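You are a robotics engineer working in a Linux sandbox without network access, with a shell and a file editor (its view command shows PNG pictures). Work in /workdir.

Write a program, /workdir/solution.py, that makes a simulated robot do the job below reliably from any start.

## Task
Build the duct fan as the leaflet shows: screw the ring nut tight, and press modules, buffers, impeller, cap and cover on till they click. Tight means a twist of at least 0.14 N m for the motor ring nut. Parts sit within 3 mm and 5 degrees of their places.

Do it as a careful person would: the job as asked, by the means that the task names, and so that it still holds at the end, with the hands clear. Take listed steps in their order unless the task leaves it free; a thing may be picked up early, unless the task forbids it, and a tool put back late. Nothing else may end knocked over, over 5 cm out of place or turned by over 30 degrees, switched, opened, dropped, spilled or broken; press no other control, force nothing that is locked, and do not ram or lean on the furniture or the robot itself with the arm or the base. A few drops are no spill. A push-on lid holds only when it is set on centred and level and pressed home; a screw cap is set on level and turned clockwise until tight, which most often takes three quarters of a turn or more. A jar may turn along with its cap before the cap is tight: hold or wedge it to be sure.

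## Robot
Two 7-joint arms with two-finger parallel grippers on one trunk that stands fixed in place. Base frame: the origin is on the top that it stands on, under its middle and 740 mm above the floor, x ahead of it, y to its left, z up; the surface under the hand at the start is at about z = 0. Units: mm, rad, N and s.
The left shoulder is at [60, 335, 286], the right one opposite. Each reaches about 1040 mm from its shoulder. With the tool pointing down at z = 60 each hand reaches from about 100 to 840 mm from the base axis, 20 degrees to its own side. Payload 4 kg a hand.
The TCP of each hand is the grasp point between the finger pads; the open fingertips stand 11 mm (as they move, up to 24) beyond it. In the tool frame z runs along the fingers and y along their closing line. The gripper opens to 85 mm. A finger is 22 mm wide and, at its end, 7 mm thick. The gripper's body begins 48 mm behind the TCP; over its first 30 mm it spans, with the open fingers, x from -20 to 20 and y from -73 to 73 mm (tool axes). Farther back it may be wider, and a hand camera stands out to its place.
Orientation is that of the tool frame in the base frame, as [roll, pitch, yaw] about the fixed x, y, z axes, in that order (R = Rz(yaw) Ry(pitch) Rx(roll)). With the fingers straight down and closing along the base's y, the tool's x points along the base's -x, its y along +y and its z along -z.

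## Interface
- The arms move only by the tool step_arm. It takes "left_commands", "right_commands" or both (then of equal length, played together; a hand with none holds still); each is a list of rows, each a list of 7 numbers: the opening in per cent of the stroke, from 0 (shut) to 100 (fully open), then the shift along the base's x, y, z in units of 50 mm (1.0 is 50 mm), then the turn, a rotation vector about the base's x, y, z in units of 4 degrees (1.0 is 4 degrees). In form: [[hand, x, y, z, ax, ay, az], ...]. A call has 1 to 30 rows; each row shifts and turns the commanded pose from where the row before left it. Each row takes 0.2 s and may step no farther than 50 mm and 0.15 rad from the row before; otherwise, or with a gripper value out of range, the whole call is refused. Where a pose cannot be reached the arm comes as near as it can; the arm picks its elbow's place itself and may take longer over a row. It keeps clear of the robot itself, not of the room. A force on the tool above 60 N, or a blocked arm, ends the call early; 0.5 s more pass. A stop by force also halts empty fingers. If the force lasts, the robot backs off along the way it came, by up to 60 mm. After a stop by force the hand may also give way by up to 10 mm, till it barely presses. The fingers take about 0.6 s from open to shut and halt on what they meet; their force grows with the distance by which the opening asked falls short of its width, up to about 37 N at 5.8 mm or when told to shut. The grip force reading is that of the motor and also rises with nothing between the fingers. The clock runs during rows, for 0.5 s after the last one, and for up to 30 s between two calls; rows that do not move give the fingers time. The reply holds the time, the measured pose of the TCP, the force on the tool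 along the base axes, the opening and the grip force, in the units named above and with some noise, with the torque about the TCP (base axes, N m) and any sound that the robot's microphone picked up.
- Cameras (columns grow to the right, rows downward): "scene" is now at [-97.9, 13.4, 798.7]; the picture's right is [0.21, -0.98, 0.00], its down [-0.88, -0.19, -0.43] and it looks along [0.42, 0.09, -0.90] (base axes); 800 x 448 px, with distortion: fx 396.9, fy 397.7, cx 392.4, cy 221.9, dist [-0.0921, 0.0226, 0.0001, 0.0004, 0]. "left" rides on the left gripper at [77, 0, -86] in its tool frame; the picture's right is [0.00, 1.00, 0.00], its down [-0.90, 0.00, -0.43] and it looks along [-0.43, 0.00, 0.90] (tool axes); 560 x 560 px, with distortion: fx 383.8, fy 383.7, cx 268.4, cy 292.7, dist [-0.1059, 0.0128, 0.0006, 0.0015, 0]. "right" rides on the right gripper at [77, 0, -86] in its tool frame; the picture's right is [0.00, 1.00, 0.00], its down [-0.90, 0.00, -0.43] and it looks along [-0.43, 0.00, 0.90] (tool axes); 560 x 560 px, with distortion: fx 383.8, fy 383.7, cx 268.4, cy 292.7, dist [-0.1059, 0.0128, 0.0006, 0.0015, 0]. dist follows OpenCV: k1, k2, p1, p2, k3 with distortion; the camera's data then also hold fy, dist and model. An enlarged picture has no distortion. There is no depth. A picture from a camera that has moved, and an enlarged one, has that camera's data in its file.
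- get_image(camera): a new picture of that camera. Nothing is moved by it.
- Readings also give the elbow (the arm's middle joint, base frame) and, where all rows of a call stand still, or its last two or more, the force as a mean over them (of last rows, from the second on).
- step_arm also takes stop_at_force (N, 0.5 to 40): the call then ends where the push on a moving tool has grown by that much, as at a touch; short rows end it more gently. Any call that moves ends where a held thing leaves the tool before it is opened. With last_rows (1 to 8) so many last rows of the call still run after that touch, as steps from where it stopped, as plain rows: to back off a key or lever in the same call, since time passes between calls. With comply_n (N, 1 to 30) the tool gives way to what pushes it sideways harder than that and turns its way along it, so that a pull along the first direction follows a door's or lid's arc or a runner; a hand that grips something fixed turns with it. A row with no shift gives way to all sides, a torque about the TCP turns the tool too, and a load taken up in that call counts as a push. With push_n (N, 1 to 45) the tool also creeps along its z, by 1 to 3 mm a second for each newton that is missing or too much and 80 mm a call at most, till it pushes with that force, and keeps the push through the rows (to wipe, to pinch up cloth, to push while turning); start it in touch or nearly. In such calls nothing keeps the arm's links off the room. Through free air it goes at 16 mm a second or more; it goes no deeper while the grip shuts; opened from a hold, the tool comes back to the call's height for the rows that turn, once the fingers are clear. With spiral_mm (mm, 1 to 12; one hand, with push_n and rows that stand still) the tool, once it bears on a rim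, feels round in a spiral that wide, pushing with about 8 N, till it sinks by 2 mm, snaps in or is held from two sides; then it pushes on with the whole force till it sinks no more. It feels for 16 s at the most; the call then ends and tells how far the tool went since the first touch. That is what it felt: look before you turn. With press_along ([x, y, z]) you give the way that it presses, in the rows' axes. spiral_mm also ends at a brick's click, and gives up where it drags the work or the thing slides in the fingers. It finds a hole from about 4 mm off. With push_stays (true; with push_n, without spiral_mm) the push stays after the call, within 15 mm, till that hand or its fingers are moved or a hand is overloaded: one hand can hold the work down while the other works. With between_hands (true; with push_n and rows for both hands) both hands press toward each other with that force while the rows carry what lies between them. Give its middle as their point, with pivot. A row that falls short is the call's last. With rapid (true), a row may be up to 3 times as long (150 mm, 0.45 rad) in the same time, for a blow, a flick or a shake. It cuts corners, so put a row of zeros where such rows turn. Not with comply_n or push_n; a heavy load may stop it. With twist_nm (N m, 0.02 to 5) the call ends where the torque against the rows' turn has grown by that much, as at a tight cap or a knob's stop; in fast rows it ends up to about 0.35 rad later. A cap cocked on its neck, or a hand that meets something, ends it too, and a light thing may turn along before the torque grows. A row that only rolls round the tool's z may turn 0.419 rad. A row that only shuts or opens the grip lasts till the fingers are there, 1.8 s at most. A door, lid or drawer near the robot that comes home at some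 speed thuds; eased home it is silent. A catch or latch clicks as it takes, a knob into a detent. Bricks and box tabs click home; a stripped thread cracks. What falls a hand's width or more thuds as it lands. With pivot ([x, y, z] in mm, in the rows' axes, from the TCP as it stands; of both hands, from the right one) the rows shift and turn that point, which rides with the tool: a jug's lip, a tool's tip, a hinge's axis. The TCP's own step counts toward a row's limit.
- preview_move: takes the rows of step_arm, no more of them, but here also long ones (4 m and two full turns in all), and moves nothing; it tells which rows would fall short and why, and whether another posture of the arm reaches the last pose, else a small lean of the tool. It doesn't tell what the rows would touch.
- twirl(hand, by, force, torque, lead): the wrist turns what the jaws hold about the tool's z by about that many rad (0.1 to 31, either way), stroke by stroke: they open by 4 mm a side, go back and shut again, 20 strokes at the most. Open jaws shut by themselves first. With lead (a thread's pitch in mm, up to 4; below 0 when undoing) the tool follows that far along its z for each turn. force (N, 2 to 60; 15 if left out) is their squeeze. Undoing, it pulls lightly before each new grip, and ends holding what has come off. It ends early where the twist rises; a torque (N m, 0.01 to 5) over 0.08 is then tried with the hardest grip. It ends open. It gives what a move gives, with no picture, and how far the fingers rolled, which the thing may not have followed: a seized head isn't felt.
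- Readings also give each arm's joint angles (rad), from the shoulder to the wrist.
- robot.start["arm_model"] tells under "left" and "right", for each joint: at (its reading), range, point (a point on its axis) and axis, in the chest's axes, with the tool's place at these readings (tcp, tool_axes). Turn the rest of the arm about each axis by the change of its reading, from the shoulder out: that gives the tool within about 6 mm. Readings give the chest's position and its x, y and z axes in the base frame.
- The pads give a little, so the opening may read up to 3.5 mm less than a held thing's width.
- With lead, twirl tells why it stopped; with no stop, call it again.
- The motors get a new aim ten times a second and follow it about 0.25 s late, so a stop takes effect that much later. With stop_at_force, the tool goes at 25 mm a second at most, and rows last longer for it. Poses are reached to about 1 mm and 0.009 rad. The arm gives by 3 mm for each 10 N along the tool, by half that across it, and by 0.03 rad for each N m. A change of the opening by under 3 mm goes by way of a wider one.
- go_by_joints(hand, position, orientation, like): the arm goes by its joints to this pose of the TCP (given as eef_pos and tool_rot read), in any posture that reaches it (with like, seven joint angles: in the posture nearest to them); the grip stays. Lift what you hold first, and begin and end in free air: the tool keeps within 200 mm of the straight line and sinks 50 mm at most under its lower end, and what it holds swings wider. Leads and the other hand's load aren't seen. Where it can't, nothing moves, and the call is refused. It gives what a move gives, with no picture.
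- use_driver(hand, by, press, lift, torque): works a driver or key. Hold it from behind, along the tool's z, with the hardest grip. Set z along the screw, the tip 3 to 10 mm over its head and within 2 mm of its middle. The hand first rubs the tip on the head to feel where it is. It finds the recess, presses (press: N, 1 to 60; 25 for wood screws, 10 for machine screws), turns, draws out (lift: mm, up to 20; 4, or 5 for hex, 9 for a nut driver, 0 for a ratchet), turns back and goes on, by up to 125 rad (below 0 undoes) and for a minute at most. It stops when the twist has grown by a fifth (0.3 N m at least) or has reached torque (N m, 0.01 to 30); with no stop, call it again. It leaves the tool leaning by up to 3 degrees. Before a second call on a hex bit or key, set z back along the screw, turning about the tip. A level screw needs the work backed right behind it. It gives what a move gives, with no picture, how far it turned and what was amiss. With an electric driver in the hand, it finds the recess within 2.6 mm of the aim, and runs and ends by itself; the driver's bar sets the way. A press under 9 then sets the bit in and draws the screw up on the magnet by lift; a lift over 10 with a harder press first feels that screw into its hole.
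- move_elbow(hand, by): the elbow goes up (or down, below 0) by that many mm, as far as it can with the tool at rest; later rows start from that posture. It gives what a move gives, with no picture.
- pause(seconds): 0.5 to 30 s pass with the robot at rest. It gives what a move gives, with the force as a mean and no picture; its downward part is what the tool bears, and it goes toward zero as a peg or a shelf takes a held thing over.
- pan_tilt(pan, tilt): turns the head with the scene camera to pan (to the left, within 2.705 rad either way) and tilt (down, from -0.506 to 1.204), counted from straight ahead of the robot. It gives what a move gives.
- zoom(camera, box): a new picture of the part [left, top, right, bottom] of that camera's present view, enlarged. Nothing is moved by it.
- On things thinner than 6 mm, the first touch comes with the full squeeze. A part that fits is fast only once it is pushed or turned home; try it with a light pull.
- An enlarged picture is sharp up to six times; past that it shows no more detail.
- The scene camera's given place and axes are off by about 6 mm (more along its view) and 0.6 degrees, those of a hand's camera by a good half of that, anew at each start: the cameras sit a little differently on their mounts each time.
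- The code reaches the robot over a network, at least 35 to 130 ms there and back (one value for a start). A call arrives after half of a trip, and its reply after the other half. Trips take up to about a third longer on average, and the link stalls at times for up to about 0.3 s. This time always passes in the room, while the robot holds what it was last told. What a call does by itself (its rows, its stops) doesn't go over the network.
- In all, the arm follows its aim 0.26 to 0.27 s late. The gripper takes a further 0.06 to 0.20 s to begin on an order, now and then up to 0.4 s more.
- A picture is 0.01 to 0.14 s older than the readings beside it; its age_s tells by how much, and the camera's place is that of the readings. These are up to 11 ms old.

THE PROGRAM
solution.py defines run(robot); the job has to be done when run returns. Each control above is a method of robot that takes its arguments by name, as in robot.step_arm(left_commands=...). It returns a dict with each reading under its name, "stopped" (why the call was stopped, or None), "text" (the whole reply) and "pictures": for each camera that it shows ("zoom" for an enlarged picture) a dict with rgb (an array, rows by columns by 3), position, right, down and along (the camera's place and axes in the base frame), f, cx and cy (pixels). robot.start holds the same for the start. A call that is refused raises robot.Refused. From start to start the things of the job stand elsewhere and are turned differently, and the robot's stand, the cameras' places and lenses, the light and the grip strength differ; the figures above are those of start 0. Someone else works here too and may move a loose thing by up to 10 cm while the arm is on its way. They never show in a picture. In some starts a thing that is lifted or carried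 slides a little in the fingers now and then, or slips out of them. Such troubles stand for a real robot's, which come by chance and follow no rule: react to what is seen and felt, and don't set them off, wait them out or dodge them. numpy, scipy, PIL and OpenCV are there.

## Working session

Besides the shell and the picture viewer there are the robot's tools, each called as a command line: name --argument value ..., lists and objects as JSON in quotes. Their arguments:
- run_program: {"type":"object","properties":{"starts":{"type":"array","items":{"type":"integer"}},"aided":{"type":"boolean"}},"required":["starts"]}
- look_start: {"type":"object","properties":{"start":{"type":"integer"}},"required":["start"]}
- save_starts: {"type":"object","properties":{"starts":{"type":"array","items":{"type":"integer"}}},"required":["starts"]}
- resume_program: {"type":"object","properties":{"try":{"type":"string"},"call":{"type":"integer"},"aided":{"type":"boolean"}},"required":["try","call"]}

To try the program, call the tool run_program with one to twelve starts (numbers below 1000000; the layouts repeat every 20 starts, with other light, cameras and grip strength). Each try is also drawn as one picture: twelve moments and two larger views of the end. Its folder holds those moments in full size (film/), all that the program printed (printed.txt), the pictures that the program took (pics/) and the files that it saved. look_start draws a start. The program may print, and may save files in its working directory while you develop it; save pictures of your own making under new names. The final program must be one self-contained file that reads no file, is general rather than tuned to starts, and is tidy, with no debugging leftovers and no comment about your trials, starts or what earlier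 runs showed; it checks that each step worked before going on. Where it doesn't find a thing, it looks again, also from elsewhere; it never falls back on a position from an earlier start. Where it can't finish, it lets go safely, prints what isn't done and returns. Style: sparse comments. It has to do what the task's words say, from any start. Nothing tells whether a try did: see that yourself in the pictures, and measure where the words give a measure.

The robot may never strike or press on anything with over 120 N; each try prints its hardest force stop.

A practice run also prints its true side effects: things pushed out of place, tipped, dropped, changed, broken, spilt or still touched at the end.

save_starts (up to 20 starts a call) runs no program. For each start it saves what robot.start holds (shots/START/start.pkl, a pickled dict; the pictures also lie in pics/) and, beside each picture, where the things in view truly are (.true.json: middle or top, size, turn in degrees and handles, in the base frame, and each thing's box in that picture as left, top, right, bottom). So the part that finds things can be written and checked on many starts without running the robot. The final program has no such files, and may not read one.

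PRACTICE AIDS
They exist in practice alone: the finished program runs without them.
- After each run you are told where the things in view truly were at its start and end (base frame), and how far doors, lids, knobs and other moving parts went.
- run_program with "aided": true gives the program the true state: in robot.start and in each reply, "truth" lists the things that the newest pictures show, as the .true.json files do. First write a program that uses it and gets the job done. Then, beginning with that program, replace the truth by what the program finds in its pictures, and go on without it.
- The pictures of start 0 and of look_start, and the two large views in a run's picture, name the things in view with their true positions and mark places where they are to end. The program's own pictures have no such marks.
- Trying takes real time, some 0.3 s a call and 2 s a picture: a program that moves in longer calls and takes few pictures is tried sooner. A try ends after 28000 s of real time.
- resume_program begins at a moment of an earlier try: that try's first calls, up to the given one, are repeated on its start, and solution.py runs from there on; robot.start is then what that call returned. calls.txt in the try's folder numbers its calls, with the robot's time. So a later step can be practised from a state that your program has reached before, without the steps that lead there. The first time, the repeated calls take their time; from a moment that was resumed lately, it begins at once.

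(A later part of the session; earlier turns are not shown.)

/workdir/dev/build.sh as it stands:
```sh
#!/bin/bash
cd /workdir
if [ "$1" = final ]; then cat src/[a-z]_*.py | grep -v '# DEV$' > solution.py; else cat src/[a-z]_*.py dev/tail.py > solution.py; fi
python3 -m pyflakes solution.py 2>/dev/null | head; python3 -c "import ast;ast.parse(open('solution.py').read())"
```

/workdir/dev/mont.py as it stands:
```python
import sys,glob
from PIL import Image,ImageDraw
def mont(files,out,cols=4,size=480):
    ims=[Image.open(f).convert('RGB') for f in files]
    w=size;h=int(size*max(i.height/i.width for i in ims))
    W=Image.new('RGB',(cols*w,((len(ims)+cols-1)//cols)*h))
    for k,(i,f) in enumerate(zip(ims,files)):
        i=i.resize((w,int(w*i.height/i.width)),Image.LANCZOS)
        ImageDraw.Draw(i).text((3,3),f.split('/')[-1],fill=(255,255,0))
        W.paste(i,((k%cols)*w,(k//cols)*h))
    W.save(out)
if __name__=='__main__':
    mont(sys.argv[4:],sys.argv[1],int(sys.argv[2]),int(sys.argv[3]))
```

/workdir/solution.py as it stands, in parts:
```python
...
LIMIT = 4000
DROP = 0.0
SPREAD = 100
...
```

```bash
cd /workdir; cp -r src src_043; for r in runs/043_*; do echo "== $r"; grep -E 'PRINT|leant|REFUSED|OVERVIEW|fall short|inspected False|seen False' $r/log.txt | cut -c1-190; done; cat runs/043_start148/printed.txt | tail -20
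```

```text
== runs/043_start128
[  42 t=  90.8 cpu=   18] OVERVIEW 
[ 134 t= 367.1 cpu=   51] PRINT Trying again: the part is not between the fingers.
[ 416 t= 860.2 cpu=   86] PRINT Trying again: the part is not between the fingers.
[ 423 t= 868.5 cpu=   87] = inspected False right rubber buffer sup 0.02 clo 0.01 ev -54 d077_inspect_rubber_buffer mid [375.02 -28.43  16.96] lean 0.4 err [-14.98 -88.43 -59.04] true tilt 0
[ 423 t= 868.5 cpu=   87] OVERVIEW 
[ 498 t= 991.8 cpu=   99] PRINT Trying again: the part is not between the fingers.
[ 607 t=1158.1 cpu=  112] PRINT Trying again: the part is not between the fingers.
[ 637 t=1205.6 cpu=  116] PRINT The fan is built.
== runs/043_start135
[  42 t=  98.8 cpu=   18] OVERVIEW 
[ 511 t= 999.9 cpu=   95] PRINT The fan is built.
== runs/043_start139
[  42 t=  99.0 cpu=   18] OVERVIEW 
[ 129 t= 339.3 cpu=   38] PRINT Trying again: the part is not between the fingers.
[ 143 t= 365.2 cpu=   46] = inspected False left terminal block sup 0.57 clo 0.19 ev 25 d018_inspect_terminal_block mid [397.18  19.89  85.64] lean 0.1 err [-101.82  142.89   64.64] true til
[ 143 t= 365.2 cpu=   46] OVERVIEW 
[ 247 t= 571.9 cpu=   78] PRINT Trying again: the humidity module is no longer where it was.
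[ 254 t= 579.2 cpu=   81] = inspected False right humidity module sup 0.01 clo 0.01 ev -47 d034_inspect_humidity_module mid [ 460.7  -275.85   20.35] lean 0.0 err [59.7  67.15 -0.65] true ti
[ 254 t= 579.2 cpu=   81] OVERVIEW 
[ 568 t=1096.5 cpu=  125] PRINT The fan is built.
== runs/043_start142
[  42 t=  99.4 cpu=   18] OVERVIEW 
[  94 t= 200.2 cpu=   46] PRINT Trying again: the ring nut is no longer where it was.
[ 102 t= 213.5 cpu=   48] = inspected False right ring nut sup 0.15 clo 0.05 ev -37 d010_inspect_ring_nut mid [ 274.36 -179.7    15.6 ] lean 0.0 err [19.36 55.3  -0.4 ] true tilt 0
[ 102 t= 213.5 cpu=   48] OVERVIEW 
[ 459 t= 891.8 cpu=   98] PRINT The fan is built.
== runs/043_start144
[  42 t= 104.1 cpu=   18] OVERVIEW 
[ 329 t= 722.0 cpu=   70] PRINT Trying again: the part is not between the fingers.
[ 337 t= 734.1 cpu=   72] = inspected False left rubber buffer sup 0.32 clo 0.14 ev 5 d065_inspect_rubber_buffer mid [409.15 121.16  86.94] lean 0.2 err [-51.85  68.16  69.94] true tilt 0
[ 337 t= 734.1 cpu=   72] OVERVIEW 
[ 488 t= 987.6 cpu=   93] PRINT The fan is built.
== runs/043_start147
[  42 t=  96.6 cpu=   17] OVERVIEW 
[  66 t= 151.5 cpu=   48] PRINT Trying again: the part is not between the fingers.
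[  82 t= 177.0 cpu=   53] PRINT Trying again: the part is not between the fingers.
[ 100 t= 203.7 cpu=   58] PRINT Trying again: the part is not between the fingers.
[ 189 t= 485.5 cpu=   78] PRINT Trying again: the part is not between the fingers.
[ 197 t= 499.6 cpu=   81] = inspected False right terminal block sup 0.16 clo 0.13 ev -20 d025_inspect_terminal_block mid [281.09 -79.33  17.84] lean 90.0 err [ 57.09 -19.33  -0.16] true til
[ 197 t= 499.6 cpu=   81] OVERVIEW 
[ 360 t= 794.8 cpu=  121] PRINT Trying again: the rubber buffer is no longer where it was.
[ 367 t= 802.1 cpu=  122] = inspected False right rubber buffer sup 0.00 clo 0.01 ev -60 d059_inspect_rubber_buffer mid [463.5  -44.76  16.9 ] lean 0.0 err [52.5  -7.76 -0.1 ] true tilt 0
[ 367 t= 802.1 cpu=  122] OVERVIEW 
[ 595 t=1170.5 cpu=  154] PRINT The fan is built.
== runs/043_start148
[  42 t=  80.5 cpu=   18] OVERVIEW 
[  91 t= 173.8 cpu=   47] PRINT Trying again: the ring nut is no longer where it was.
[  99 t= 190.7 cpu=   49] = inspected False left ring nut sup 0.10 clo 0.04 ev -45 d010_inspect_ring_nut mid [283.38 261.37  15.6 ] lean 0.0 err [-13.62 -63.63  -0.4 ] true tilt 0
[  99 t= 190.7 cpu=   49] OVERVIEW 
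[ 591 t=1136.5 cpu=  115] PRINT The fan is built.
== runs/043_start155
[  42 t=  95.0 cpu=   18] OVERVIEW 
[  88 t= 178.1 cpu=   44] PRINT Trying again: the motor is no longer where it was.
[  95 t= 184.7 cpu=   46] = inspected False left motor sup 0.20 clo 0.19 ev -43 d006_inspect_motor mid [460.46 292.95  48.25] lean 0.0 err [38.46 33.95 -0.75] true tilt 0
[  95 t= 184.7 cpu=   46] OVERVIEW 
[ 377 t= 746.0 cpu=   93] PRINT Trying again: the part is not between the fingers.
[ 384 t= 753.5 cpu=   95] = inspected False right rubber buffer sup 0.01 clo 0.01 ev -49 d071_inspect_rubber_buffer mid [ 288.71 -441.84   16.98] lean 0.5 err [ -52.29 -251.84  -59.02] true 
[ 384 t= 753.5 cpu=   95] OVERVIEW 
[ 436 t= 833.6 cpu=  104] PRINT Trying again: the part is not between the fingers.
[ 582 t=1077.5 cpu=  122] PRINT The fan is built.
The fan is built.
calls 591 pics 112 cpu 115 MB 372
```

```bash
cd /workdir; dev/build.sh; sed -i 's/^DROP = 0.0/DROP = 0.3/' solution.py; grep -n '^DROP\|^SPREAD' solution.py
```

```text
1822:DROP = 0.3
1823:SPREAD = 100
```

run_program --starts '[160,161,163,166,170,172]' --aided true

```text
start 160: the program ran to its end; ended at 760 s after 309 calls; force stops 0; side effects: none; picture: runs/044_start160/film.png
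truly, at the start (base frame, mm): fan motor middle [369.0, -73.0, 49.0], turned -131.0 degrees; air guide ring middle [498.0, 235.0, 28.0], turned -80.0 degrees; motor ring nut middle [183.0, -204.0, 13.0], turned 102.0 degrees; timer module middle [187.0, -307.0, 18.0], turned 124.0 degrees; humidity module middle [181.0, 34.0, 16.0], turned 62.0 degrees; terminal block middle [452.0, -298.0, 21.0], turned -56.0 degrees; rubber buffer middle [218.0, -105.0, 17.0], turned -13.0 degrees; rubber buffer middle [457.0, 13.0, 17.0], turned -8.0 degrees; rubber buffer middle [312.0, -80.0, 17.0], turned 173.0 degrees; rubber buffer middle [394.0, -292.0, 17.0], turned 81.0 degrees; fan impeller middle [310.0, -177.0, 21.0], turned 61.0 degrees; shaft cap middle [208.0, 272.0, 17.0], turned 57.0 degrees; fan grille cover middle [241.0, 451.0, 45.0], turned -117.0 degrees; fan housing middle [325.0, 125.0, 44.0], turned -90.0 degrees; duct fan work board middle [375.0, 125.0, 34.0], turned -90.0 degrees; duct fan leaflet middle [670.0, 125.0, 133.0], turned -90.0 degrees
truly, at the end (base frame, mm): fan motor middle [325.0, 125.0, 73.0], turned -131.0 degrees; air guide ring middle [498.0, 235.0, 28.0], turned -80.0 degrees; motor ring nut middle [474.0, 138.0, 16.0], turned 45.0 degrees; timer module middle [187.0, -307.0, 18.0], turned 124.0 degrees; humidity module middle [181.0, 34.0, 16.0], turned 62.0 degrees; terminal block middle [452.0, -298.0, 21.0], turned -56.0 degrees; rubber buffer middle [218.0, -105.0, 17.0], turned -13.0 degrees; rubber buffer middle [457.0, 13.0, 17.0], turned -8.0 degrees; rubber buffer middle [312.0, -80.0, 17.0], turned 172.0 degrees; rubber buffer middle [394.0, -292.0, 17.0], turned 81.0 degrees; fan impeller middle [310.0, -177.0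, 21.0], turned 61.0 degrees; shaft cap middle [208.0, 272.0, 17.0], turned 57.0 degrees; fan grille cover middle [241.0, 451.0, 45.0], turned -117.0 degrees
Stopped: the ring nut is not found.
Not fitted: ring nut, terminal block, humidity module, timer module, rubber buffer, impeller, shaft cap, air guide ring, cover
calls 309 pics 15 cpu 280 MB 417

start 161: the program ran to its end; ended at 1064 s after 569 calls; force stops 0; side effects: none; picture: runs/044_start161/film.png
truly, at the start (base frame, mm): fan motor middle [521.0, 110.0, 49.0], turned -58.0 degrees; air guide ring middle [491.0, -9.0, 28.0], turned -91.0 degrees; motor ring nut middle [260.0, -140.0, 16.0], turned -90.0 degrees; timer module middle [174.0, -234.0, 9.0], turned -3.0 degrees; humidity module middle [427.0, -303.0, 21.0], turned 135.0 degrees; terminal block middle [388.0, -396.0, 21.0], turned -179.0 degrees; rubber buffer middle [267.0, -200.0, 17.0], turned -168.0 degrees; rubber buffer middle [98.0, 11.0, 8.0], turned 47.0 degrees; rubber buffer middle [177.0, -300.0, 8.0], turned 68.0 degrees; rubber buffer middle [566.0, -375.0, 8.0], turned 66.0 degrees; fan impeller middle [483.0, -209.0, 21.0], turned -63.0 degrees; shaft cap middle [412.0, -124.0, 17.0], turned 174.0 degrees; fan grille cover middle [412.0, 367.0, 45.0], turned 170.0 degrees; fan housing middle [325.0, 25.0, 44.0], turned -90.0 degrees; duct fan work board middle [375.0, 25.0, 34.0], turned -90.0 degrees; duct fan leaflet middle [680.0, 52.0, 133.0], turned -91.0 degrees
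truly, at the end (base frame, mm): fan motor middle [325.0, 26.0, 72.0], turned -103.0 degrees; air guide ring middle [326.0, 27.0, 87.0], turned -91.0 degrees; motor ring nut middle [325.0, 26.0, 72.0], turned 166.0 degrees; timer module middle [325.0, 93.0, 80.0], turned 90.0 degrees; humidity module middle [325.0, -41.0, 80.0], turned 90.0 degrees; terminal block middle [392.0, 26.0, 80.0], turned -90.0 degrees; fan impeller middle [325.0, 26.0, 92.0], turned -55.0 degrees; shaft cap middle [325.0, 26.0, 112.0], turned -139.0 degrees; fan grille cover middle [325.0, 26.0, 104.0], turned 90.0 degrees
The fan is built.
calls 569 pics 107 cpu 103 MB 359

start 163: the program ran to its end; ended at 920 s after 347 calls; force stops 0; side effects: none; picture: runs/044_start163/film.png
truly, at the start (base frame, mm): fan motor middle [518.0, -161.0, 49.0], turned -93.0 degrees; air guide ring middle [428.0, 383.0, 28.0], turned 88.0 degrees; motor ring nut middle [98.0, 205.0, 7.0], turned 59.0 degrees; timer module middle [117.0, -4.0, 12.0], turned -29.0 degrees; humidity module middle [180.0, 233.0, 16.0], turned -92.0 degrees; terminal block middle [348.0, -236.0, 17.0], turned -141.0 degrees; rubber buffer middle [91.0, -62.0, 8.0], turned -156.0 degrees; rubber buffer middle [362.0, -161.0, 17.0], turned 78.0 degrees; rubber buffer middle [255.0, -173.0, 17.0], turned 152.0 degrees; rubber buffer middle [292.0, -2.0, 17.0], turned 170.0 degrees; fan impeller middle [445.0, 65.0, 21.0], turned -4.0 degrees; shaft cap middle [500.0, 223.0, 17.0], turned -149.0 degrees; fan grille cover middle [219.0, 502.0, 45.0], turned -121.0 degrees; fan housing middle [325.0, 225.0, 44.0], turned -90.0 degrees; duct fan leaflet middle [678.0, 239.0, 133.0], turned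 -91.0 degrees; duct fan work board middle [375.0, 225.0, 34.0], turned -90.0 degrees
truly, at the end (base frame, mm): fan motor middle [324.0, 225.0, 73.0], turned -144.0 degrees; air guide ring middle [428.0, 383.0, 28.0], turned 88.0 degrees; motor ring nut middle [480.0, 250.0, 23.0], turned 83.0 degrees; timer module middle [117.0, -4.0, 12.0], turned -29.0 degrees; humidity module middle [180.0, 233.0, 16.0], turned -92.0 degrees; terminal block middle [348.0, -236.0, 17.0], turned -141.0 degrees; rubber buffer middle [91.0, -62.0, 8.0], turned -156.0 degrees; rubber buffer middle [362.0, -161.0, 17.0], turned 78.0 degrees; rubber buffer middle [255.0, -173.0, 17.0], turned 152.0 degrees; rubber buffer middle [292.0, -2.0, 17.0], turned 170.0 degrees; fan impeller middle [445.0, 65.0, 21.0], turned -4.0 degrees; shaft cap middle [501.0, 222.0, 17.0], turned -149.0 degrees; fan grille cover middle [221.0, 511.0, 45.0], turned -118.0 degrees
Stopped: the ring nut is not found.
Not fitted: ring nut, terminal block, humidity module, timer module, rubber buffer, impeller, shaft cap, air guide ring, cover
calls 347 pics 23 cpu 408 MB 424

start 166: the program ran to its end; ended at 1299 s after 729 calls; force stops 0; side effects: none; picture: runs/044_start166/film.png
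truly, at the start (base frame, mm): fan motor middle [363.0, -413.0, 49.0], turned -29.0 degrees; air guide ring middle [475.0, 195.0, 28.0], turned -90.0 degrees; motor ring nut middle [167.0, -111.0, 7.0], turned 2.0 degrees; timer module middle [451.0, -421.0, 21.0], turned 69.0 degrees; humidity module middle [325.0, -183.0, 21.0], turned 83.0 degrees; terminal block middle [490.0, -7.0, 21.0], turned 0.0 degrees; rubber buffer middle [237.0, -437.0, 8.0], turned 180.0 degrees; rubber buffer middle [181.0, -321.0, 8.0], turned 157.0 degrees; rubber buffer middle [300.0, -254.0, 17.0], turned 63.0 degrees; rubber buffer middle [445.0, -233.0, 17.0], turned 156.0 degrees; fan impeller middle [514.0, -319.0, 21.0], turned 117.0 degrees; shaft cap middle [503.0, 281.0, 17.0], turned 48.0 degrees; fan grille cover middle [248.0, 355.0, 45.0], turned -168.0 degrees; fan housing middle [325.0, 25.0, 44.0], turned -90.0 degrees; duct fan work board middle [375.0, 25.0, 34.0], turned -90.0 degrees; duct fan leaflet middle [682.0, 42.0, 133.0], turned -90.0 degrees
truly, at the end (base frame, mm): air guide ring middle [326.0, 25.0, 87.0], turned -134.0 degrees; motor ring nut middle [326.0, 24.0, 72.0], turned -63.0 degrees; timer module middle [326.0, 91.0, 80.0], turned 91.0 degrees; humidity module middle [326.0, -43.0, 80.0], turned 90.0 degrees; terminal block middle [393.0, 24.0, 80.0], turned 90.0 degrees; rubber buffer middle [392.0, -42.0, 76.0], turned -106.0 degrees; rubber buffer middle [392.0, 90.0, 76.0], turned -4.0 degrees; rubber buffer middle [260.0, -42.0, 76.0], turned 126.0 degrees; fan impeller middle [325.0, 24.0, 92.0], turned 142.0 degrees; fan grille cover middle [326.0, 24.0, 104.0], turned -180.0 degrees
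The fan is built.
calls 729 pics 129 cpu 150 MB 358

start 170: the program ran to its end; ended at 1037 s after 316 calls; force stops 0; side effects: none; picture: runs/044_start170/film.png
truly, at the start (base frame, mm): fan motor middle [173.0, -126.0, 44.0], turned -165.0 degrees; air guide ring middle [427.0, 198.0, 28.0], turned 98.0 degrees; motor ring nut middle [208.0, -411.0, 15.0], turned 1.0 degrees; timer module middle [312.0, -273.0, 21.0], turned 17.0 degrees; humidity module middle [467.0, 11.0, 21.0], turned 12.0 degrees; terminal block middle [509.0, -372.0, 21.0], turned 107.0 degrees; rubber buffer middle [323.0, -203.0, 17.0], turned 105.0 degrees; rubber buffer middle [291.0, -350.0, 17.0], turned 165.0 degrees; rubber buffer middle [405.0, -402.0, 17.0], turned -70.0 degrees; rubber buffer middle [202.0, -357.0, 17.0], turned 179.0 degrees; fan impeller middle [569.0, -271.0, 19.0], turned -142.0 degrees; shaft cap middle [523.0, 64.0, 17.0], turned 156.0 degrees; fan grille cover middle [285.0, 412.0, 45.0], turned 145.0 degrees; fan housing middle [325.0, 25.0, 44.0], turned -90.0 degrees; duct fan leaflet middle [681.0, 53.0, 133.0], turned -90.0 degrees; duct fan work board middle [375.0, 25.0, 34.0], turned -90.0 degrees
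truly, at the end (base frame, mm): fan motor middle [325.0, 24.0, 72.0], turned -90.0 degrees; air guide ring middle [489.0, 536.0, 19.0], turned 99.0 degrees; motor ring nut middle [325.0, 25.0, 72.0], turned -35.0 degrees; timer module middle [312.0, -273.0, 21.0], turned 16.0 degrees; humidity module middle [429.0, 50.0, 21.0], turned 14.0 degrees; terminal block middle [392.0, 25.0, 80.0], turned 90.0 degrees; rubber buffer middle [323.0, -203.0, 17.0], turned 105.0 degrees; rubber buffer middle [291.0, -350.0, 17.0], turned 165.0 degrees; rubber buffer middle [405.0, -402.0, 17.0], turned -70.0 degrees; rubber buffer middle [202.0, -357.0, 17.0], turned 179.0 degrees; fan impeller middle [569.0, -271.0, 19.0], turned -142.0 degrees; shaft cap middle [489.0, 355.0, 17.0], turned -145.0 degrees; fan grille cover middle [285.0, 412.0, 45.0], turned 145.0 degrees
Stopped: the humidity module could not be fitted.
Not fitted: humidity module, timer module, rubber buffer, impeller, shaft cap, air guide ring, cover
calls 316 pics 46 cpu 649 MB 378

start 172: the program ran to its end; ended at 740 s after 281 calls; force stops 0; side effects: none; picture: runs/044_start172/film.png
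truly, at the start (base frame, mm): fan motor middle [429.0, -393.0, 49.0], turned -148.0 degrees; air guide ring middle [485.0, 88.0, 28.0], turned 11.0 degrees; motor ring nut middle [350.0, -358.0, 16.0], turned 84.0 degrees; timer module middle [365.0, -275.0, 21.0], turned -116.0 degrees; humidity module middle [239.0, -411.0, 21.0], turned 120.0 degrees; terminal block middle [442.0, -329.0, 21.0], turned 78.0 degrees; rubber buffer middle [374.0, -92.0, 17.0], turned -109.0 degrees; rubber buffer middle [252.0, -342.0, 17.0], turned 96.0 degrees; rubber buffer middle [452.0, -47.0, 17.0], turned -93.0 degrees; rubber buffer middle [296.0, -258.0, 17.0], turned -115.0 degrees; fan impeller middle [204.0, -184.0, 21.0], turned 162.0 degrees; shaft cap middle [493.0, 214.0, 17.0], turned -5.0 degrees; fan grille cover middle [315.0, 442.0, 45.0], turned -123.0 degrees; fan housing middle [325.0, 25.0, 44.0], turned -90.0 degrees; duct fan work board middle [375.0, 25.0, 34.0], turned -90.0 degrees; duct fan leaflet middle [671.0, 37.0, 133.0], turned -91.0 degrees
truly, at the end (base frame, mm): fan motor middle [325.0, 25.0, 73.0], turned -19.0 degrees; air guide ring middle [485.0, 88.0, 28.0], turned 11.0 degrees; motor ring nut middle [352.0, 185.0, 16.0], turned -37.0 degrees; timer module middle [365.0, -275.0, 21.0], turned -116.0 degrees; humidity module middle [239.0, -411.0, 21.0], turned 120.0 degrees; terminal block middle [442.0, -329.0, 21.0], turned 78.0 degrees; rubber buffer middle [374.0, -92.0, 17.0], turned -109.0 degrees; rubber buffer middle [252.0, -342.0, 17.0], turned 96.0 degrees; rubber buffer middle [452.0, -47.0, 17.0], turned -93.0 degrees; rubber buffer middle [296.0, -258.0, 17.0], turned -115.0 degrees; fan impeller middle [204.0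, -184.0, 21.0], turned 162.0 degrees; shaft cap middle [493.0, 214.0, 17.0], turned -5.0 degrees; fan grille cover middle [315.0, 442.0, 45.0], turned -123.0 degrees
Stopped: the ring nut is not found.
Not fitted: ring nut, terminal block, humidity module, timer module, rubber buffer, impeller, shaft cap, air guide ring, cover
calls 281 pics 14 cpu 312 MB 426
```

```bash
cd /workdir; for r in runs/044_start{160,163,172,170}; do echo "== $r"; grep -E 'PRINT|leant|REFUSED|OVERVIEW|fall short|inspected|seen False|  loose' $r/log.txt | awk '/dropping/{f=1} f' | cut -c1-200 | head -32; done
```

```text
== runs/044_start160
[ 161 t= 320.7 cpu=   53] PRINT dropping ring nut [78.63 11.31 70.  ]
[ 163 t= 323.5 cpu=   53] PRINT Trying again: dropped on purpose.
[ 170 t= 333.8 cpu=   55] = inspected False left ring nut sup 0.36 clo 0.06 ev 27 d014_inspect_ring_nut mid [403.42 136.1   86.67] lean 0.1 err [-70.58  -1.9   70.67] true tilt 180
[ 170 t= 333.8 cpu=   55] OVERVIEW 
[ 179 t= 341.4 cpu=   61]   loose impeller mid [ 312.2  -175.17   21.06] lean 0.0 err [2.2  1.83 0.06] true tilt 0
[ 179 t= 341.4 cpu=   61]   loose terminal block mid [ 454.27 -294.76   20.4 ] lean 0.0 err [ 2.27  3.24 -0.6 ] true tilt 0
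[ 179 t= 341.4 cpu=   61]   loose timer module mid [ 190.07 -308.56   11.35] lean 0.0 err [ 3.07 -1.56 -6.65] true tilt 19
[ 179 t= 341.4 cpu=   61]   loose shaft cap mid [208.07 271.08  16.  ] lean 0.0 err [ 0.07 -0.92 -1.  ] true tilt 0
[ 179 t= 341.4 cpu=   61]   loose cover mid [240.01 449.64  44.01] lean 0.0 err [-0.99 -1.36 -0.99] true tilt 0
[ 179 t= 341.4 cpu=   61]   loose air guide ring mid [496.91 236.04  27.56] lean 0.1 err [-1.09  1.04 -0.44] true tilt 0
[ 179 t= 341.4 cpu=   61]   loose ring nut mid [473.85 139.44  15.61] lean 0.0 err [-0.15  1.44 -0.39] true tilt 180
[ 179 t= 341.4 cpu=   61]   loose rubber buffer mid [ 396.69 -289.25   16.9 ] lean 0.0 err [ 2.69  2.75 -0.1 ] true tilt 0
[ 179 t= 341.4 cpu=   61]   loose rubber buffer mid [ 220.68 -104.43   16.9 ] lean 0.0 err [ 2.68  0.57 -0.1 ] true tilt 0
[ 179 t= 341.4 cpu=   61]   loose rubber buffer mid [457.33  14.82  16.9 ] lean 0.0 err [ 0.33  1.82 -0.1 ] true tilt 0
[ 179 t= 341.4 cpu=   61]   loose rubber buffer mid [314.01 -78.77  16.9 ] lean 0.0 err [ 2.01  1.23 -0.1 ] true tilt 0
[ 191 t= 365.2 cpu=   68] = inspected False left ring nut sup 0.26 clo 0.23 ev -36 d015_inspect_ring_nut mid [473.85 139.44  15.61] lean 0.0 err [-0.15  1.44 -0.39] true tilt 180
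[ 230 t= 510.7 cpu=  154] OVERVIEW 
[ 239 t= 515.9 cpu=  172]   loose impeller mid [ 312.35 -175.18   21.06] lean 0.0 err [2.35 1.82 0.06] true tilt 0
[ 239 t= 515.9 cpu=  172]   loose terminal block mid [ 454.41 -294.79   20.4 ] lean 0.0 err [ 2.41  3.21 -0.6 ] true tilt 0
[ 239 t= 515.9 cpu=  172]   loose timer module mid [ 182.63 -312.77   14.45] lean 168.7 err [-4.37 -5.77 -3.55] true tilt 19
[ 239 t= 515.9 cpu=  172]   loose shaft cap mid [208.12 271.04  16.  ] lean 0.0 err [ 0.12 -0.96 -1.  ] true tilt 0
[ 239 t= 515.9 cpu=  172]   loose cover mid [240.11 449.63  44.02] lean 0.0 err [-0.89 -1.37 -0.98] true tilt 0
[ 239 t= 515.9 cpu=  172]   loose air guide ring mid [496.95 235.99  27.57] lean 0.1 err [-1.05  0.99 -0.43] true tilt 0
[ 239 t= 515.9 cpu=  172]   loose rubber buffer mid [ 396.78 -289.24   16.9 ] lean 0.0 err [ 2.78  2.76 -0.1 ] true tilt 0
[ 239 t= 515.9 cpu=  172]   loose rubber buffer mid [ 220.72 -104.43   16.9 ] lean 0.0 err [ 2.72  0.57 -0.1 ] true tilt 0
[ 239 t= 515.9 cpu=  172]   loose rubber buffer mid [457.36  14.8   16.9 ] lean 0.0 err [ 0.36  1.8  -0.1 ] true tilt 0
[ 239 t= 515.9 cpu=  172]   loose rubber buffer mid [314.   -78.76  16.9 ] lean 0.0 err [ 2.    1.24 -0.1 ] true tilt 0
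[ 308 t= 748.9 cpu=  280] PRINT Stopped: the ring nut is not found.
[ 309 t= 760.0 cpu=  280] PRINT Not fitted: ring nut, terminal block, humidity module, timer module, rubber buffer, impeller, shaft cap, air guide ring, cover
== runs/044_start163
[  99 t= 187.0 cpu=   60] PRINT dropping motor [-69.03  70.42 102.  ]
[ 101 t= 190.0 cpu=   60] PRINT Trying again: dropped on purpose.
[ 114 t= 213.3 cpu=   62] = inspected True left motor sup 0.68 clo 0.69 ev 301 d007_inspect_motor mid [238.02 345.06  48.25] lean 0.0 err [ 0.02  0.06 -0.75] true tilt 0
[ 144 t= 264.3 cpu=   69] = inspected True right ring nut sup 0.62 clo 0.59 ev 139 d014_inspect_ring_nut mid [ 98.04 205.06   6.6 ] lean 0.0 err [ 0.04  0.06 -0.4 ] true tilt 0
[ 156 t= 286.9 cpu=   71] PRINT dropping ring nut [73.89 40.65 70.  ]
[ 158 t= 289.7 cpu=   71] PRINT Trying again: dropped on purpose.
[ 165 t= 300.4 cpu=   73] = inspected False left ring nut sup 0.26 clo 0.21 ev -10 d017_inspect_ring_nut mid [398.2  266.29  86.68] lean 0.2 err [-81.8   16.29  63.68] true tilt 163
[ 165 t= 300.4 cpu=   73] OVERVIEW 
[ 174 t= 307.1 cpu=   88]   loose impeller mid [445.89  65.32  21.07] lean 0.0 err [0.89 0.32 0.07] true tilt 0
[ 174 t= 307.1 cpu=   88]   loose terminal block mid [ 349.1  -236.57   16.99] lean 17.6 err [ 1.1  -0.57 -0.01] true tilt 20
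[ 174 t= 307.1 cpu=   88]   loose humidity module mid [180.56 232.73  16.  ] lean 19.6 err [ 0.56 -0.27 -0.  ] true tilt 20
[ 174 t= 307.1 cpu=   88]   loose timer module mid [117.34  -4.01  11.35] lean 0.0 err [ 0.34 -0.01 -0.65] true tilt 0
[ 174 t= 307.1 cpu=   88]   loose shaft cap mid [502.97 222.74  16.  ] lean 0.0 err [ 1.97  0.74 -1.  ] true tilt 0
[ 174 t= 307.1 cpu=   88]   loose air guide ring mid [429.57 383.76  27.55] lean 0.1 err [ 1.57  0.76 -0.45] true tilt 0
[ 174 t= 307.1 cpu=   88]   loose ring nut mid [474.83 244.78  23.98] lean 19.1 err [-5.17 -5.22  0.98] true tilt 163
[ 174 t= 307.1 cpu=   88]   loose rubber buffer mid [ 255.83 -172.85   16.9 ] lean 0.0 err [ 0.83  0.15 -0.1 ] true tilt 0
[ 174 t= 307.1 cpu=   88]   loose rubber buffer mid [ 363.05 -160.93   16.9 ] lean 0.0 err [ 1.05  0.07 -0.1 ] true tilt 0
[ 174 t= 307.1 cpu=   88]   loose rubber buffer mid [292.92  -1.85  16.9 ] lean 0.0 err [ 0.92  0.15 -0.1 ] true tilt 0
[ 174 t= 307.1 cpu=   88]   loose rubber buffer mid [ 91.17 -61.41   7.9 ] lean 0.0 err [ 0.17  0.59 -0.1 ] true tilt 0
[ 180 t= 330.7 cpu=   90] = inspected False left ring nut sup 0.28 clo 0.20 ev -7 d018_inspect_ring_nut mid [474.83 244.78  23.98] lean 19.1 err [-5.17 -5.22  0.98] true tilt 163
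[ 218 t= 467.6 cpu=  181] OVERVIEW 
[ 227 t= 482.8 cpu=  207]   loose impeller mid [446.07  65.24  21.07] lean 0.0 err [1.07 0.24 0.07] true tilt 0
[ 227 t= 482.8 cpu=  207]   loose terminal block mid [ 349.19 -236.66   17.07] lean 17.8 err [ 1.19 -0.66  0.07] true tilt 20
[ 227 t= 482.8 cpu=  207]   loose humidity module mid [178.24 233.93  11.35] lean 0.0 err [-1.76  0.93 -4.65] true tilt 20
[ 227 t= 482.8 cpu=  207]   loose timer module mid [117.38  -4.11  11.35] lean 0.0 err [ 0.38 -0.11 -0.65] true tilt 0
[ 227 t= 482.8 cpu=  207]   loose shaft cap mid [503.16 222.68  16.  ] lean 0.0 err [ 2.16  0.68 -1.  ] true tilt 0
[ 227 t= 482.8 cpu=  207]   loose air guide ring mid [429.72 383.77  27.55] lean 0.1 err [ 1.72  0.77 -0.45] true tilt 0
[ 227 t= 482.8 cpu=  207]   loose rubber buffer mid [ 255.86 -172.97   16.9 ] lean 0.0 err [ 0.86  0.03 -0.1 ] true tilt 0
[ 227 t= 482.8 cpu=  207]   loose rubber buffer mid [ 363.27 -161.05   16.9 ] lean 0.0 err [ 1.27 -0.05 -0.1 ] true tilt 0
[ 227 t= 482.8 cpu=  207]   loose rubber buffer mid [293.11  -1.93  16.9 ] lean 0.0 err [ 1.11  0.07 -0.1 ] true tilt 0
[ 230 t= 517.5 cpu=  223]   loose ring nut mid [415.71 293.12  95.37] lean 92.9 err [-64.29  43.12  72.37] true tilt 163
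[ 236 t= 532.2 cpu=  225] = inspected False left ring nut sup 0.40 clo 0.19 ev 7 d019_inspect_ring_nut mid [415.71 293.12  95.37] lean 92.9 err [-64.29  43.12  72.37] true tilt 163
== runs/044_start172
[ 100 t= 190.2 cpu=   29] PRINT dropping ring nut [46.46 74.84 70.  ]
[ 102 t= 193.0 cpu=   29] PRINT Trying again: dropped on purpose.
[ 115 t= 215.2 cpu=   35] = inspected False left ring nut sup 0.18 clo 0.14 ev -86 d011_inspect_ring_nut mid [370.97 100.73  86.64] lean 0.1 err [ 18.97 -84.27  70.64] true tilt 180
[ 115 t= 215.2 cpu=   35] OVERVIEW 
[ 124 t= 225.6 cpu=   46]   loose impeller mid [ 203.5  -185.37   21.06] lean 0.0 err [-0.5  -1.37  0.06] true tilt 0
[ 124 t= 225.6 cpu=   46]   loose terminal block mid [ 443.06 -331.34   20.4 ] lean 0.0 err [ 1.06 -2.34 -0.6 ] true tilt 0
[ 124 t= 225.6 cpu=   46]   loose humidity module mid [ 238.88 -414.29   20.35] lean 0.0 err [-0.12 -3.29 -0.65] true tilt 0
[ 124 t= 225.6 cpu=   46]   loose timer module mid [ 365.75 -277.18   20.36] lean 0.0 err [ 0.75 -2.18 -0.64] true tilt 0
[ 124 t= 225.6 cpu=   46]   loose shaft cap mid [494.42 215.69  16.  ] lean 0.0 err [ 1.42  1.69 -1.  ] true tilt 0
[ 124 t= 225.6 cpu=   46]   loose cover mid [316.17 446.17  44.09] lean 0.0 err [ 1.17  4.17 -0.91] true tilt 0
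[ 124 t= 225.6 cpu=   46]   loose air guide ring mid [486.88  88.71  27.54] lean 0.0 err [ 1.88  0.71 -0.46] true tilt 0
[ 124 t= 225.6 cpu=   46]   loose ring nut mid [353.07 186.92  15.81] lean 179.5 err [ 1.07  1.92 -0.19] true tilt 180
[ 124 t= 225.6 cpu=   46]   loose rubber buffer mid [ 252.08 -344.88   16.9 ] lean 0.0 err [ 0.08 -2.88 -0.1 ] true tilt 0
[ 124 t= 225.6 cpu=   46]   loose rubber buffer mid [374.91 -92.65  16.9 ] lean 0.0 err [ 0.91 -0.65 -0.1 ] true tilt 0
[ 124 t= 225.6 cpu=   46]   loose rubber buffer mid [ 296.36 -260.06   16.9 ] lean 0.0 err [ 0.36 -2.06 -0.1 ] true tilt 0
[ 136 t= 254.4 cpu=   53] = inspected False left ring nut sup 0.28 clo 0.29 ev -18 d012_inspect_ring_nut mid [353.07 186.92  15.81] lean 179.5 err [ 1.07  1.92 -0.19] true tilt 180
[ 177 t= 400.8 cpu=  136] OVERVIEW 
[ 186 t= 412.0 cpu=  157]   loose impeller mid [ 203.39 -185.29   21.06] lean 0.0 err [-0.61 -1.29  0.06] true tilt 0
[ 186 t= 412.0 cpu=  157]   loose terminal block mid [ 442.84 -331.15   20.4 ] lean 0.0 err [ 0.84 -2.15 -0.6 ] true tilt 0
[ 186 t= 412.0 cpu=  157]   loose humidity module mid [ 238.72 -414.17   20.35] lean 0.0 err [-0.28 -3.17 -0.65] true tilt 0
[ 186 t= 412.0 cpu=  157]   loose timer module mid [ 365.56 -277.05   20.36] lean 0.0 err [ 0.56 -2.05 -0.64] true tilt 0
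[ 186 t= 412.0 cpu=  157]   loose shaft cap mid [494.06 215.75  16.  ] lean 0.0 err [ 1.06  1.75 -1.  ] true tilt 0
[ 186 t= 412.0 cpu=  157]   loose cover mid [315.89 446.15  44.09] lean 0.0 err [ 0.89  4.15 -0.91] true tilt 0
[ 186 t= 412.0 cpu=  157]   loose air guide ring mid [486.66  88.79  27.54] lean 0.0 err [ 1.66  0.79 -0.46] true tilt 0
[ 186 t= 412.0 cpu=  157]   loose rubber buffer mid [ 251.93 -344.8    16.9 ] lean 0.0 err [-0.07 -2.8  -0.1 ] true tilt 0
[ 186 t= 412.0 cpu=  157]   loose rubber buffer mid [374.74 -92.55  16.9 ] lean 0.0 err [ 0.74 -0.55 -0.1 ] true tilt 0
[ 186 t= 412.0 cpu=  157]   loose rubber buffer mid [ 296.26 -260.     16.9 ] lean 0.0 err [ 0.26 -2.   -0.1 ] true tilt 0
[ 186 t= 412.0 cpu=  165]   loose ring nut mid [340.33 181.73  36.6 ] lean 67.8 err [-11.67  -3.27  20.6 ] true tilt 180
[ 198 t= 463.0 cpu=  172] = inspected False left ring nut sup 0.27 clo 0.26 ev -29 d013_inspect_ring_nut mid [340.33 181.73  36.6 ] lean 67.8 err [-11.67  -3.27  20.6 ] true tilt 180
[ 229 t= 588.5 cpu=  246]   loose ring nut mid [360.83 177.7   24.45] lean 19.9 err [ 8.83 -7.3   8.45] true tilt 180
[ 241 t= 615.1 cpu=  252] = inspected False left ring nut sup 0.27 clo 0.30 ev -22 d014_inspect_ring_nut mid [360.83 177.7   24.45] lean 19.9 err [ 8.83 -7.3   8.45] true tilt 180
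[ 280 t= 724.9 cpu=  311] PRINT Stopped: the ring nut is not found.
== runs/044_start170
```

```bash
cd /workdir; python3 dev/mont.py pics/m1.png 1 1500 runs/044_start160/d015_inspect_ring_nut.jpg runs/044_start172/d012_inspect_ring_nut.jpg runs/044_start172/d013_inspect_ring_nut.jpg; grep -E 'PRINT|leant|REFUSED|OVERVIEW|inspected|seen False|TAKE|PUT_ASIDE|best_grasp' runs/044_start170/log.txt | awk '/humidity/{f=1} f' | cut -c1-200 | head -60
```

```text
[ 165 t= 431.5 cpu=   48] = inspected True left humidity module sup 0.84 clo 0.78 ev 209 d025_inspect_humidity_module mid [466.69  11.41  20.35] lean 0.0 err [-0.31  0.41 -0.65] true tilt 0
[ 165 t= 431.5 cpu=   49] best_grasp 1.2 s
[ 168 t= 436.3 cpu=   49] TAKE humidity module left cost 3.3 width 18 opening 34 tool lean 0 held lean 0 [ 0.    0.   36.05]
[ 170 t= 440.3 cpu=   49] PRINT Trying again: the humidity module is no longer where it was.
[ 177 t= 447.8 cpu=   53] = inspected False left humidity module sup 0.03 clo 0.01 ev -28 d027_inspect_humidity_module mid [466.69  11.41  20.35] lean 0.0 err [ 37.69 -38.59  -0.65] true tilt 0
[ 177 t= 447.8 cpu=   53] OVERVIEW 
[ 199 t= 478.8 cpu=   59] = inspected True left humidity module sup 0.82 clo 0.82 ev 192 d028_inspect_humidity_module mid [428.74  50.31  20.35] lean 0.0 err [-0.26  0.31 -0.65] true tilt 0
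[ 199 t= 478.8 cpu=   70] best_grasp 11.2 s
[ 199 t= 478.8 cpu=  106] best_grasp 36.2 s
[ 206 t= 519.8 cpu=  107] = inspected True left shaft cap sup 0.73 clo 0.72 ev 136 d029_inspect_shaft_cap mid [522.92  64.14  16.  ] lean 0.0 err [-0.08  0.14 -1.  ] true tilt 0
[ 206 t= 519.8 cpu=  107] best_grasp 0.4 s
[ 209 t= 523.7 cpu=  107] TAKE shaft cap left cost 0.6 width 24 opening 40 tool lean 0 held lean 0 [ 0.   -0.   27.77]
[ 216 t= 534.7 cpu=  107] PUT_ASIDE 
[ 227 t= 556.9 cpu=  109] = inspected True left humidity module sup 0.82 clo 0.82 ev 172 d032_inspect_humidity_module mid [428.67  50.3   20.35] lean 0.0 err [-0.33  0.3  -0.65] true tilt 0
[ 227 t= 556.9 cpu=  119] best_grasp 9.5 s
[ 227 t= 556.9 cpu=  156] best_grasp 37.5 s
[ 233 t= 594.4 cpu=  157] = inspected True left air guide ring sup 0.65 clo 0.60 ev 150 d033_inspect_air_guide_ring mid [426.64 198.41  27.5 ] lean 0.0 err [-0.36  0.41 -0.5 ] true tilt 0
[ 233 t= 594.4 cpu=  157] best_grasp 0.7 s
[ 236 t= 598.4 cpu=  157] TAKE air guide ring left cost 0.2 width 3.5 opening 22 tool lean 0 held lean 0 [  0.   -48.8   52.11]
[ 243 t= 608.1 cpu=  158] PUT_ASIDE 
[ 254 t= 630.5 cpu=  159] = inspected True left humidity module sup 0.85 clo 0.80 ev 210 d036_inspect_humidity_module mid [428.36  50.25  20.35] lean 0.0 err [-0.64  0.25 -0.65] true tilt 0
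[ 254 t= 630.5 cpu=  169] best_grasp 9.5 s
[ 254 t= 630.5 cpu=  205] best_grasp 36.7 s
[ 254 t= 630.5 cpu=  205] PRINT Trying again: there is no way to take hold of the humidity module.
[ 260 t= 667.5 cpu=  206] = inspected True left humidity module sup 0.85 clo 0.80 ev 211 d037_inspect_humidity_module mid [428.56  50.45  20.35] lean 0.0 err [-0.44  0.45 -0.65] true tilt 0
[ 260 t= 667.5 cpu=  217] best_grasp 10.8 s
[ 260 t= 667.5 cpu=  253] best_grasp 36.5 s
[ 260 t= 667.5 cpu=  253] PRINT Trying again: there is no way to take hold of the humidity module.
[ 266 t= 704.4 cpu=  254] = inspected True left humidity module sup 0.85 clo 0.80 ev 211 d038_inspect_humidity_module mid [428.62  50.39  20.35] lean 0.0 err [-0.38  0.39 -0.65] true tilt 0
[ 266 t= 704.4 cpu=  264] best_grasp 9.8 s
[ 266 t= 704.4 cpu=  299] best_grasp 35.3 s
[ 266 t= 704.4 cpu=  299] PRINT Trying again: there is no way to take hold of the humidity module.
[ 272 t= 741.3 cpu=  300] = inspected True left humidity module sup 0.84 clo 0.80 ev 208 d039_inspect_humidity_module mid [428.57  50.29  20.35] lean 0.0 err [-0.43  0.29 -0.65] true tilt 0
[ 272 t= 741.3 cpu=  309] best_grasp 8.4 s
[ 272 t= 741.3 cpu=  344] best_grasp 35.8 s
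[ 272 t= 741.3 cpu=  344] PRINT Trying again: there is no way to take hold of the humidity module.
[ 278 t= 778.2 cpu=  345] = inspected True left humidity module sup 0.83 clo 0.75 ev 204 d040_inspect_humidity_module mid [428.44  50.25  20.35] lean 0.0 err [-0.56  0.25 -0.65] true tilt 0
[ 278 t= 778.2 cpu=  355] best_grasp 9.7 s
[ 278 t= 778.2 cpu=  390] best_grasp 35.5 s
[ 278 t= 778.2 cpu=  390] PRINT Trying again: there is no way to take hold of the humidity module.
[ 284 t= 815.0 cpu=  391] = inspected True left humidity module sup 0.85 clo 0.80 ev 211 d041_inspect_humidity_module mid [428.43  50.47  20.35] lean 0.0 err [-0.57  0.47 -0.65] true tilt 0
[ 284 t= 815.0 cpu=  402] best_grasp 11.2 s
[ 284 t= 815.0 cpu=  438] best_grasp 35.7 s
[ 284 t= 815.0 cpu=  438] PRINT Trying again: there is no way to take hold of the humidity module.
[ 290 t= 851.8 cpu=  439] = inspected True left humidity module sup 0.85 clo 0.80 ev 213 d042_inspect_humidity_module mid [428.5   50.35  20.35] lean 0.0 err [-0.5   0.35 -0.65] true tilt 0
[ 290 t= 851.8 cpu=  446] best_grasp 7.5 s
[ 290 t= 851.8 cpu=  477] best_grasp 30.8 s
[ 290 t= 851.8 cpu=  477] PRINT Trying again: there is no way to take hold of the humidity module.
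[ 296 t= 888.6 cpu=  478] = inspected True left humidity module sup 0.86 clo 0.80 ev 213 d043_inspect_humidity_module mid [428.61  50.33  20.35] lean 0.0 err [-0.39  0.33 -0.65] true tilt 0
[ 296 t= 888.6 cpu=  487] best_grasp 8.8 s
[ 296 t= 888.6 cpu=  520] best_grasp 33.6 s
[ 296 t= 888.6 cpu=  520] PRINT Trying again: there is no way to take hold of the humidity module.
[ 302 t= 925.5 cpu=  521] = inspected True left humidity module sup 0.83 clo 0.78 ev 205 d044_inspect_humidity_module mid [428.37  50.14  20.35] lean 0.0 err [-0.63  0.14 -0.65] true tilt 0
[ 302 t= 925.5 cpu=  530] best_grasp 9.4 s
[ 302 t= 925.5 cpu=  563] best_grasp 32.8 s
[ 302 t= 925.5 cpu=  563] PRINT Trying again: there is no way to take hold of the humidity module.
[ 308 t= 962.4 cpu=  564] = inspected True left humidity module sup 0.85 clo 0.81 ev 212 d045_inspect_humidity_module mid [428.55  50.36  20.35] lean 0.0 err [-0.45  0.36 -0.65] true tilt 0
[ 308 t= 962.4 cpu=  572] best_grasp 8.2 s
[ 308 t= 962.4 cpu=  605] best_grasp 33.2 s
[ 308 t= 962.4 cpu=  605] PRINT Trying again: there is no way to take hold of the humidity module.
```

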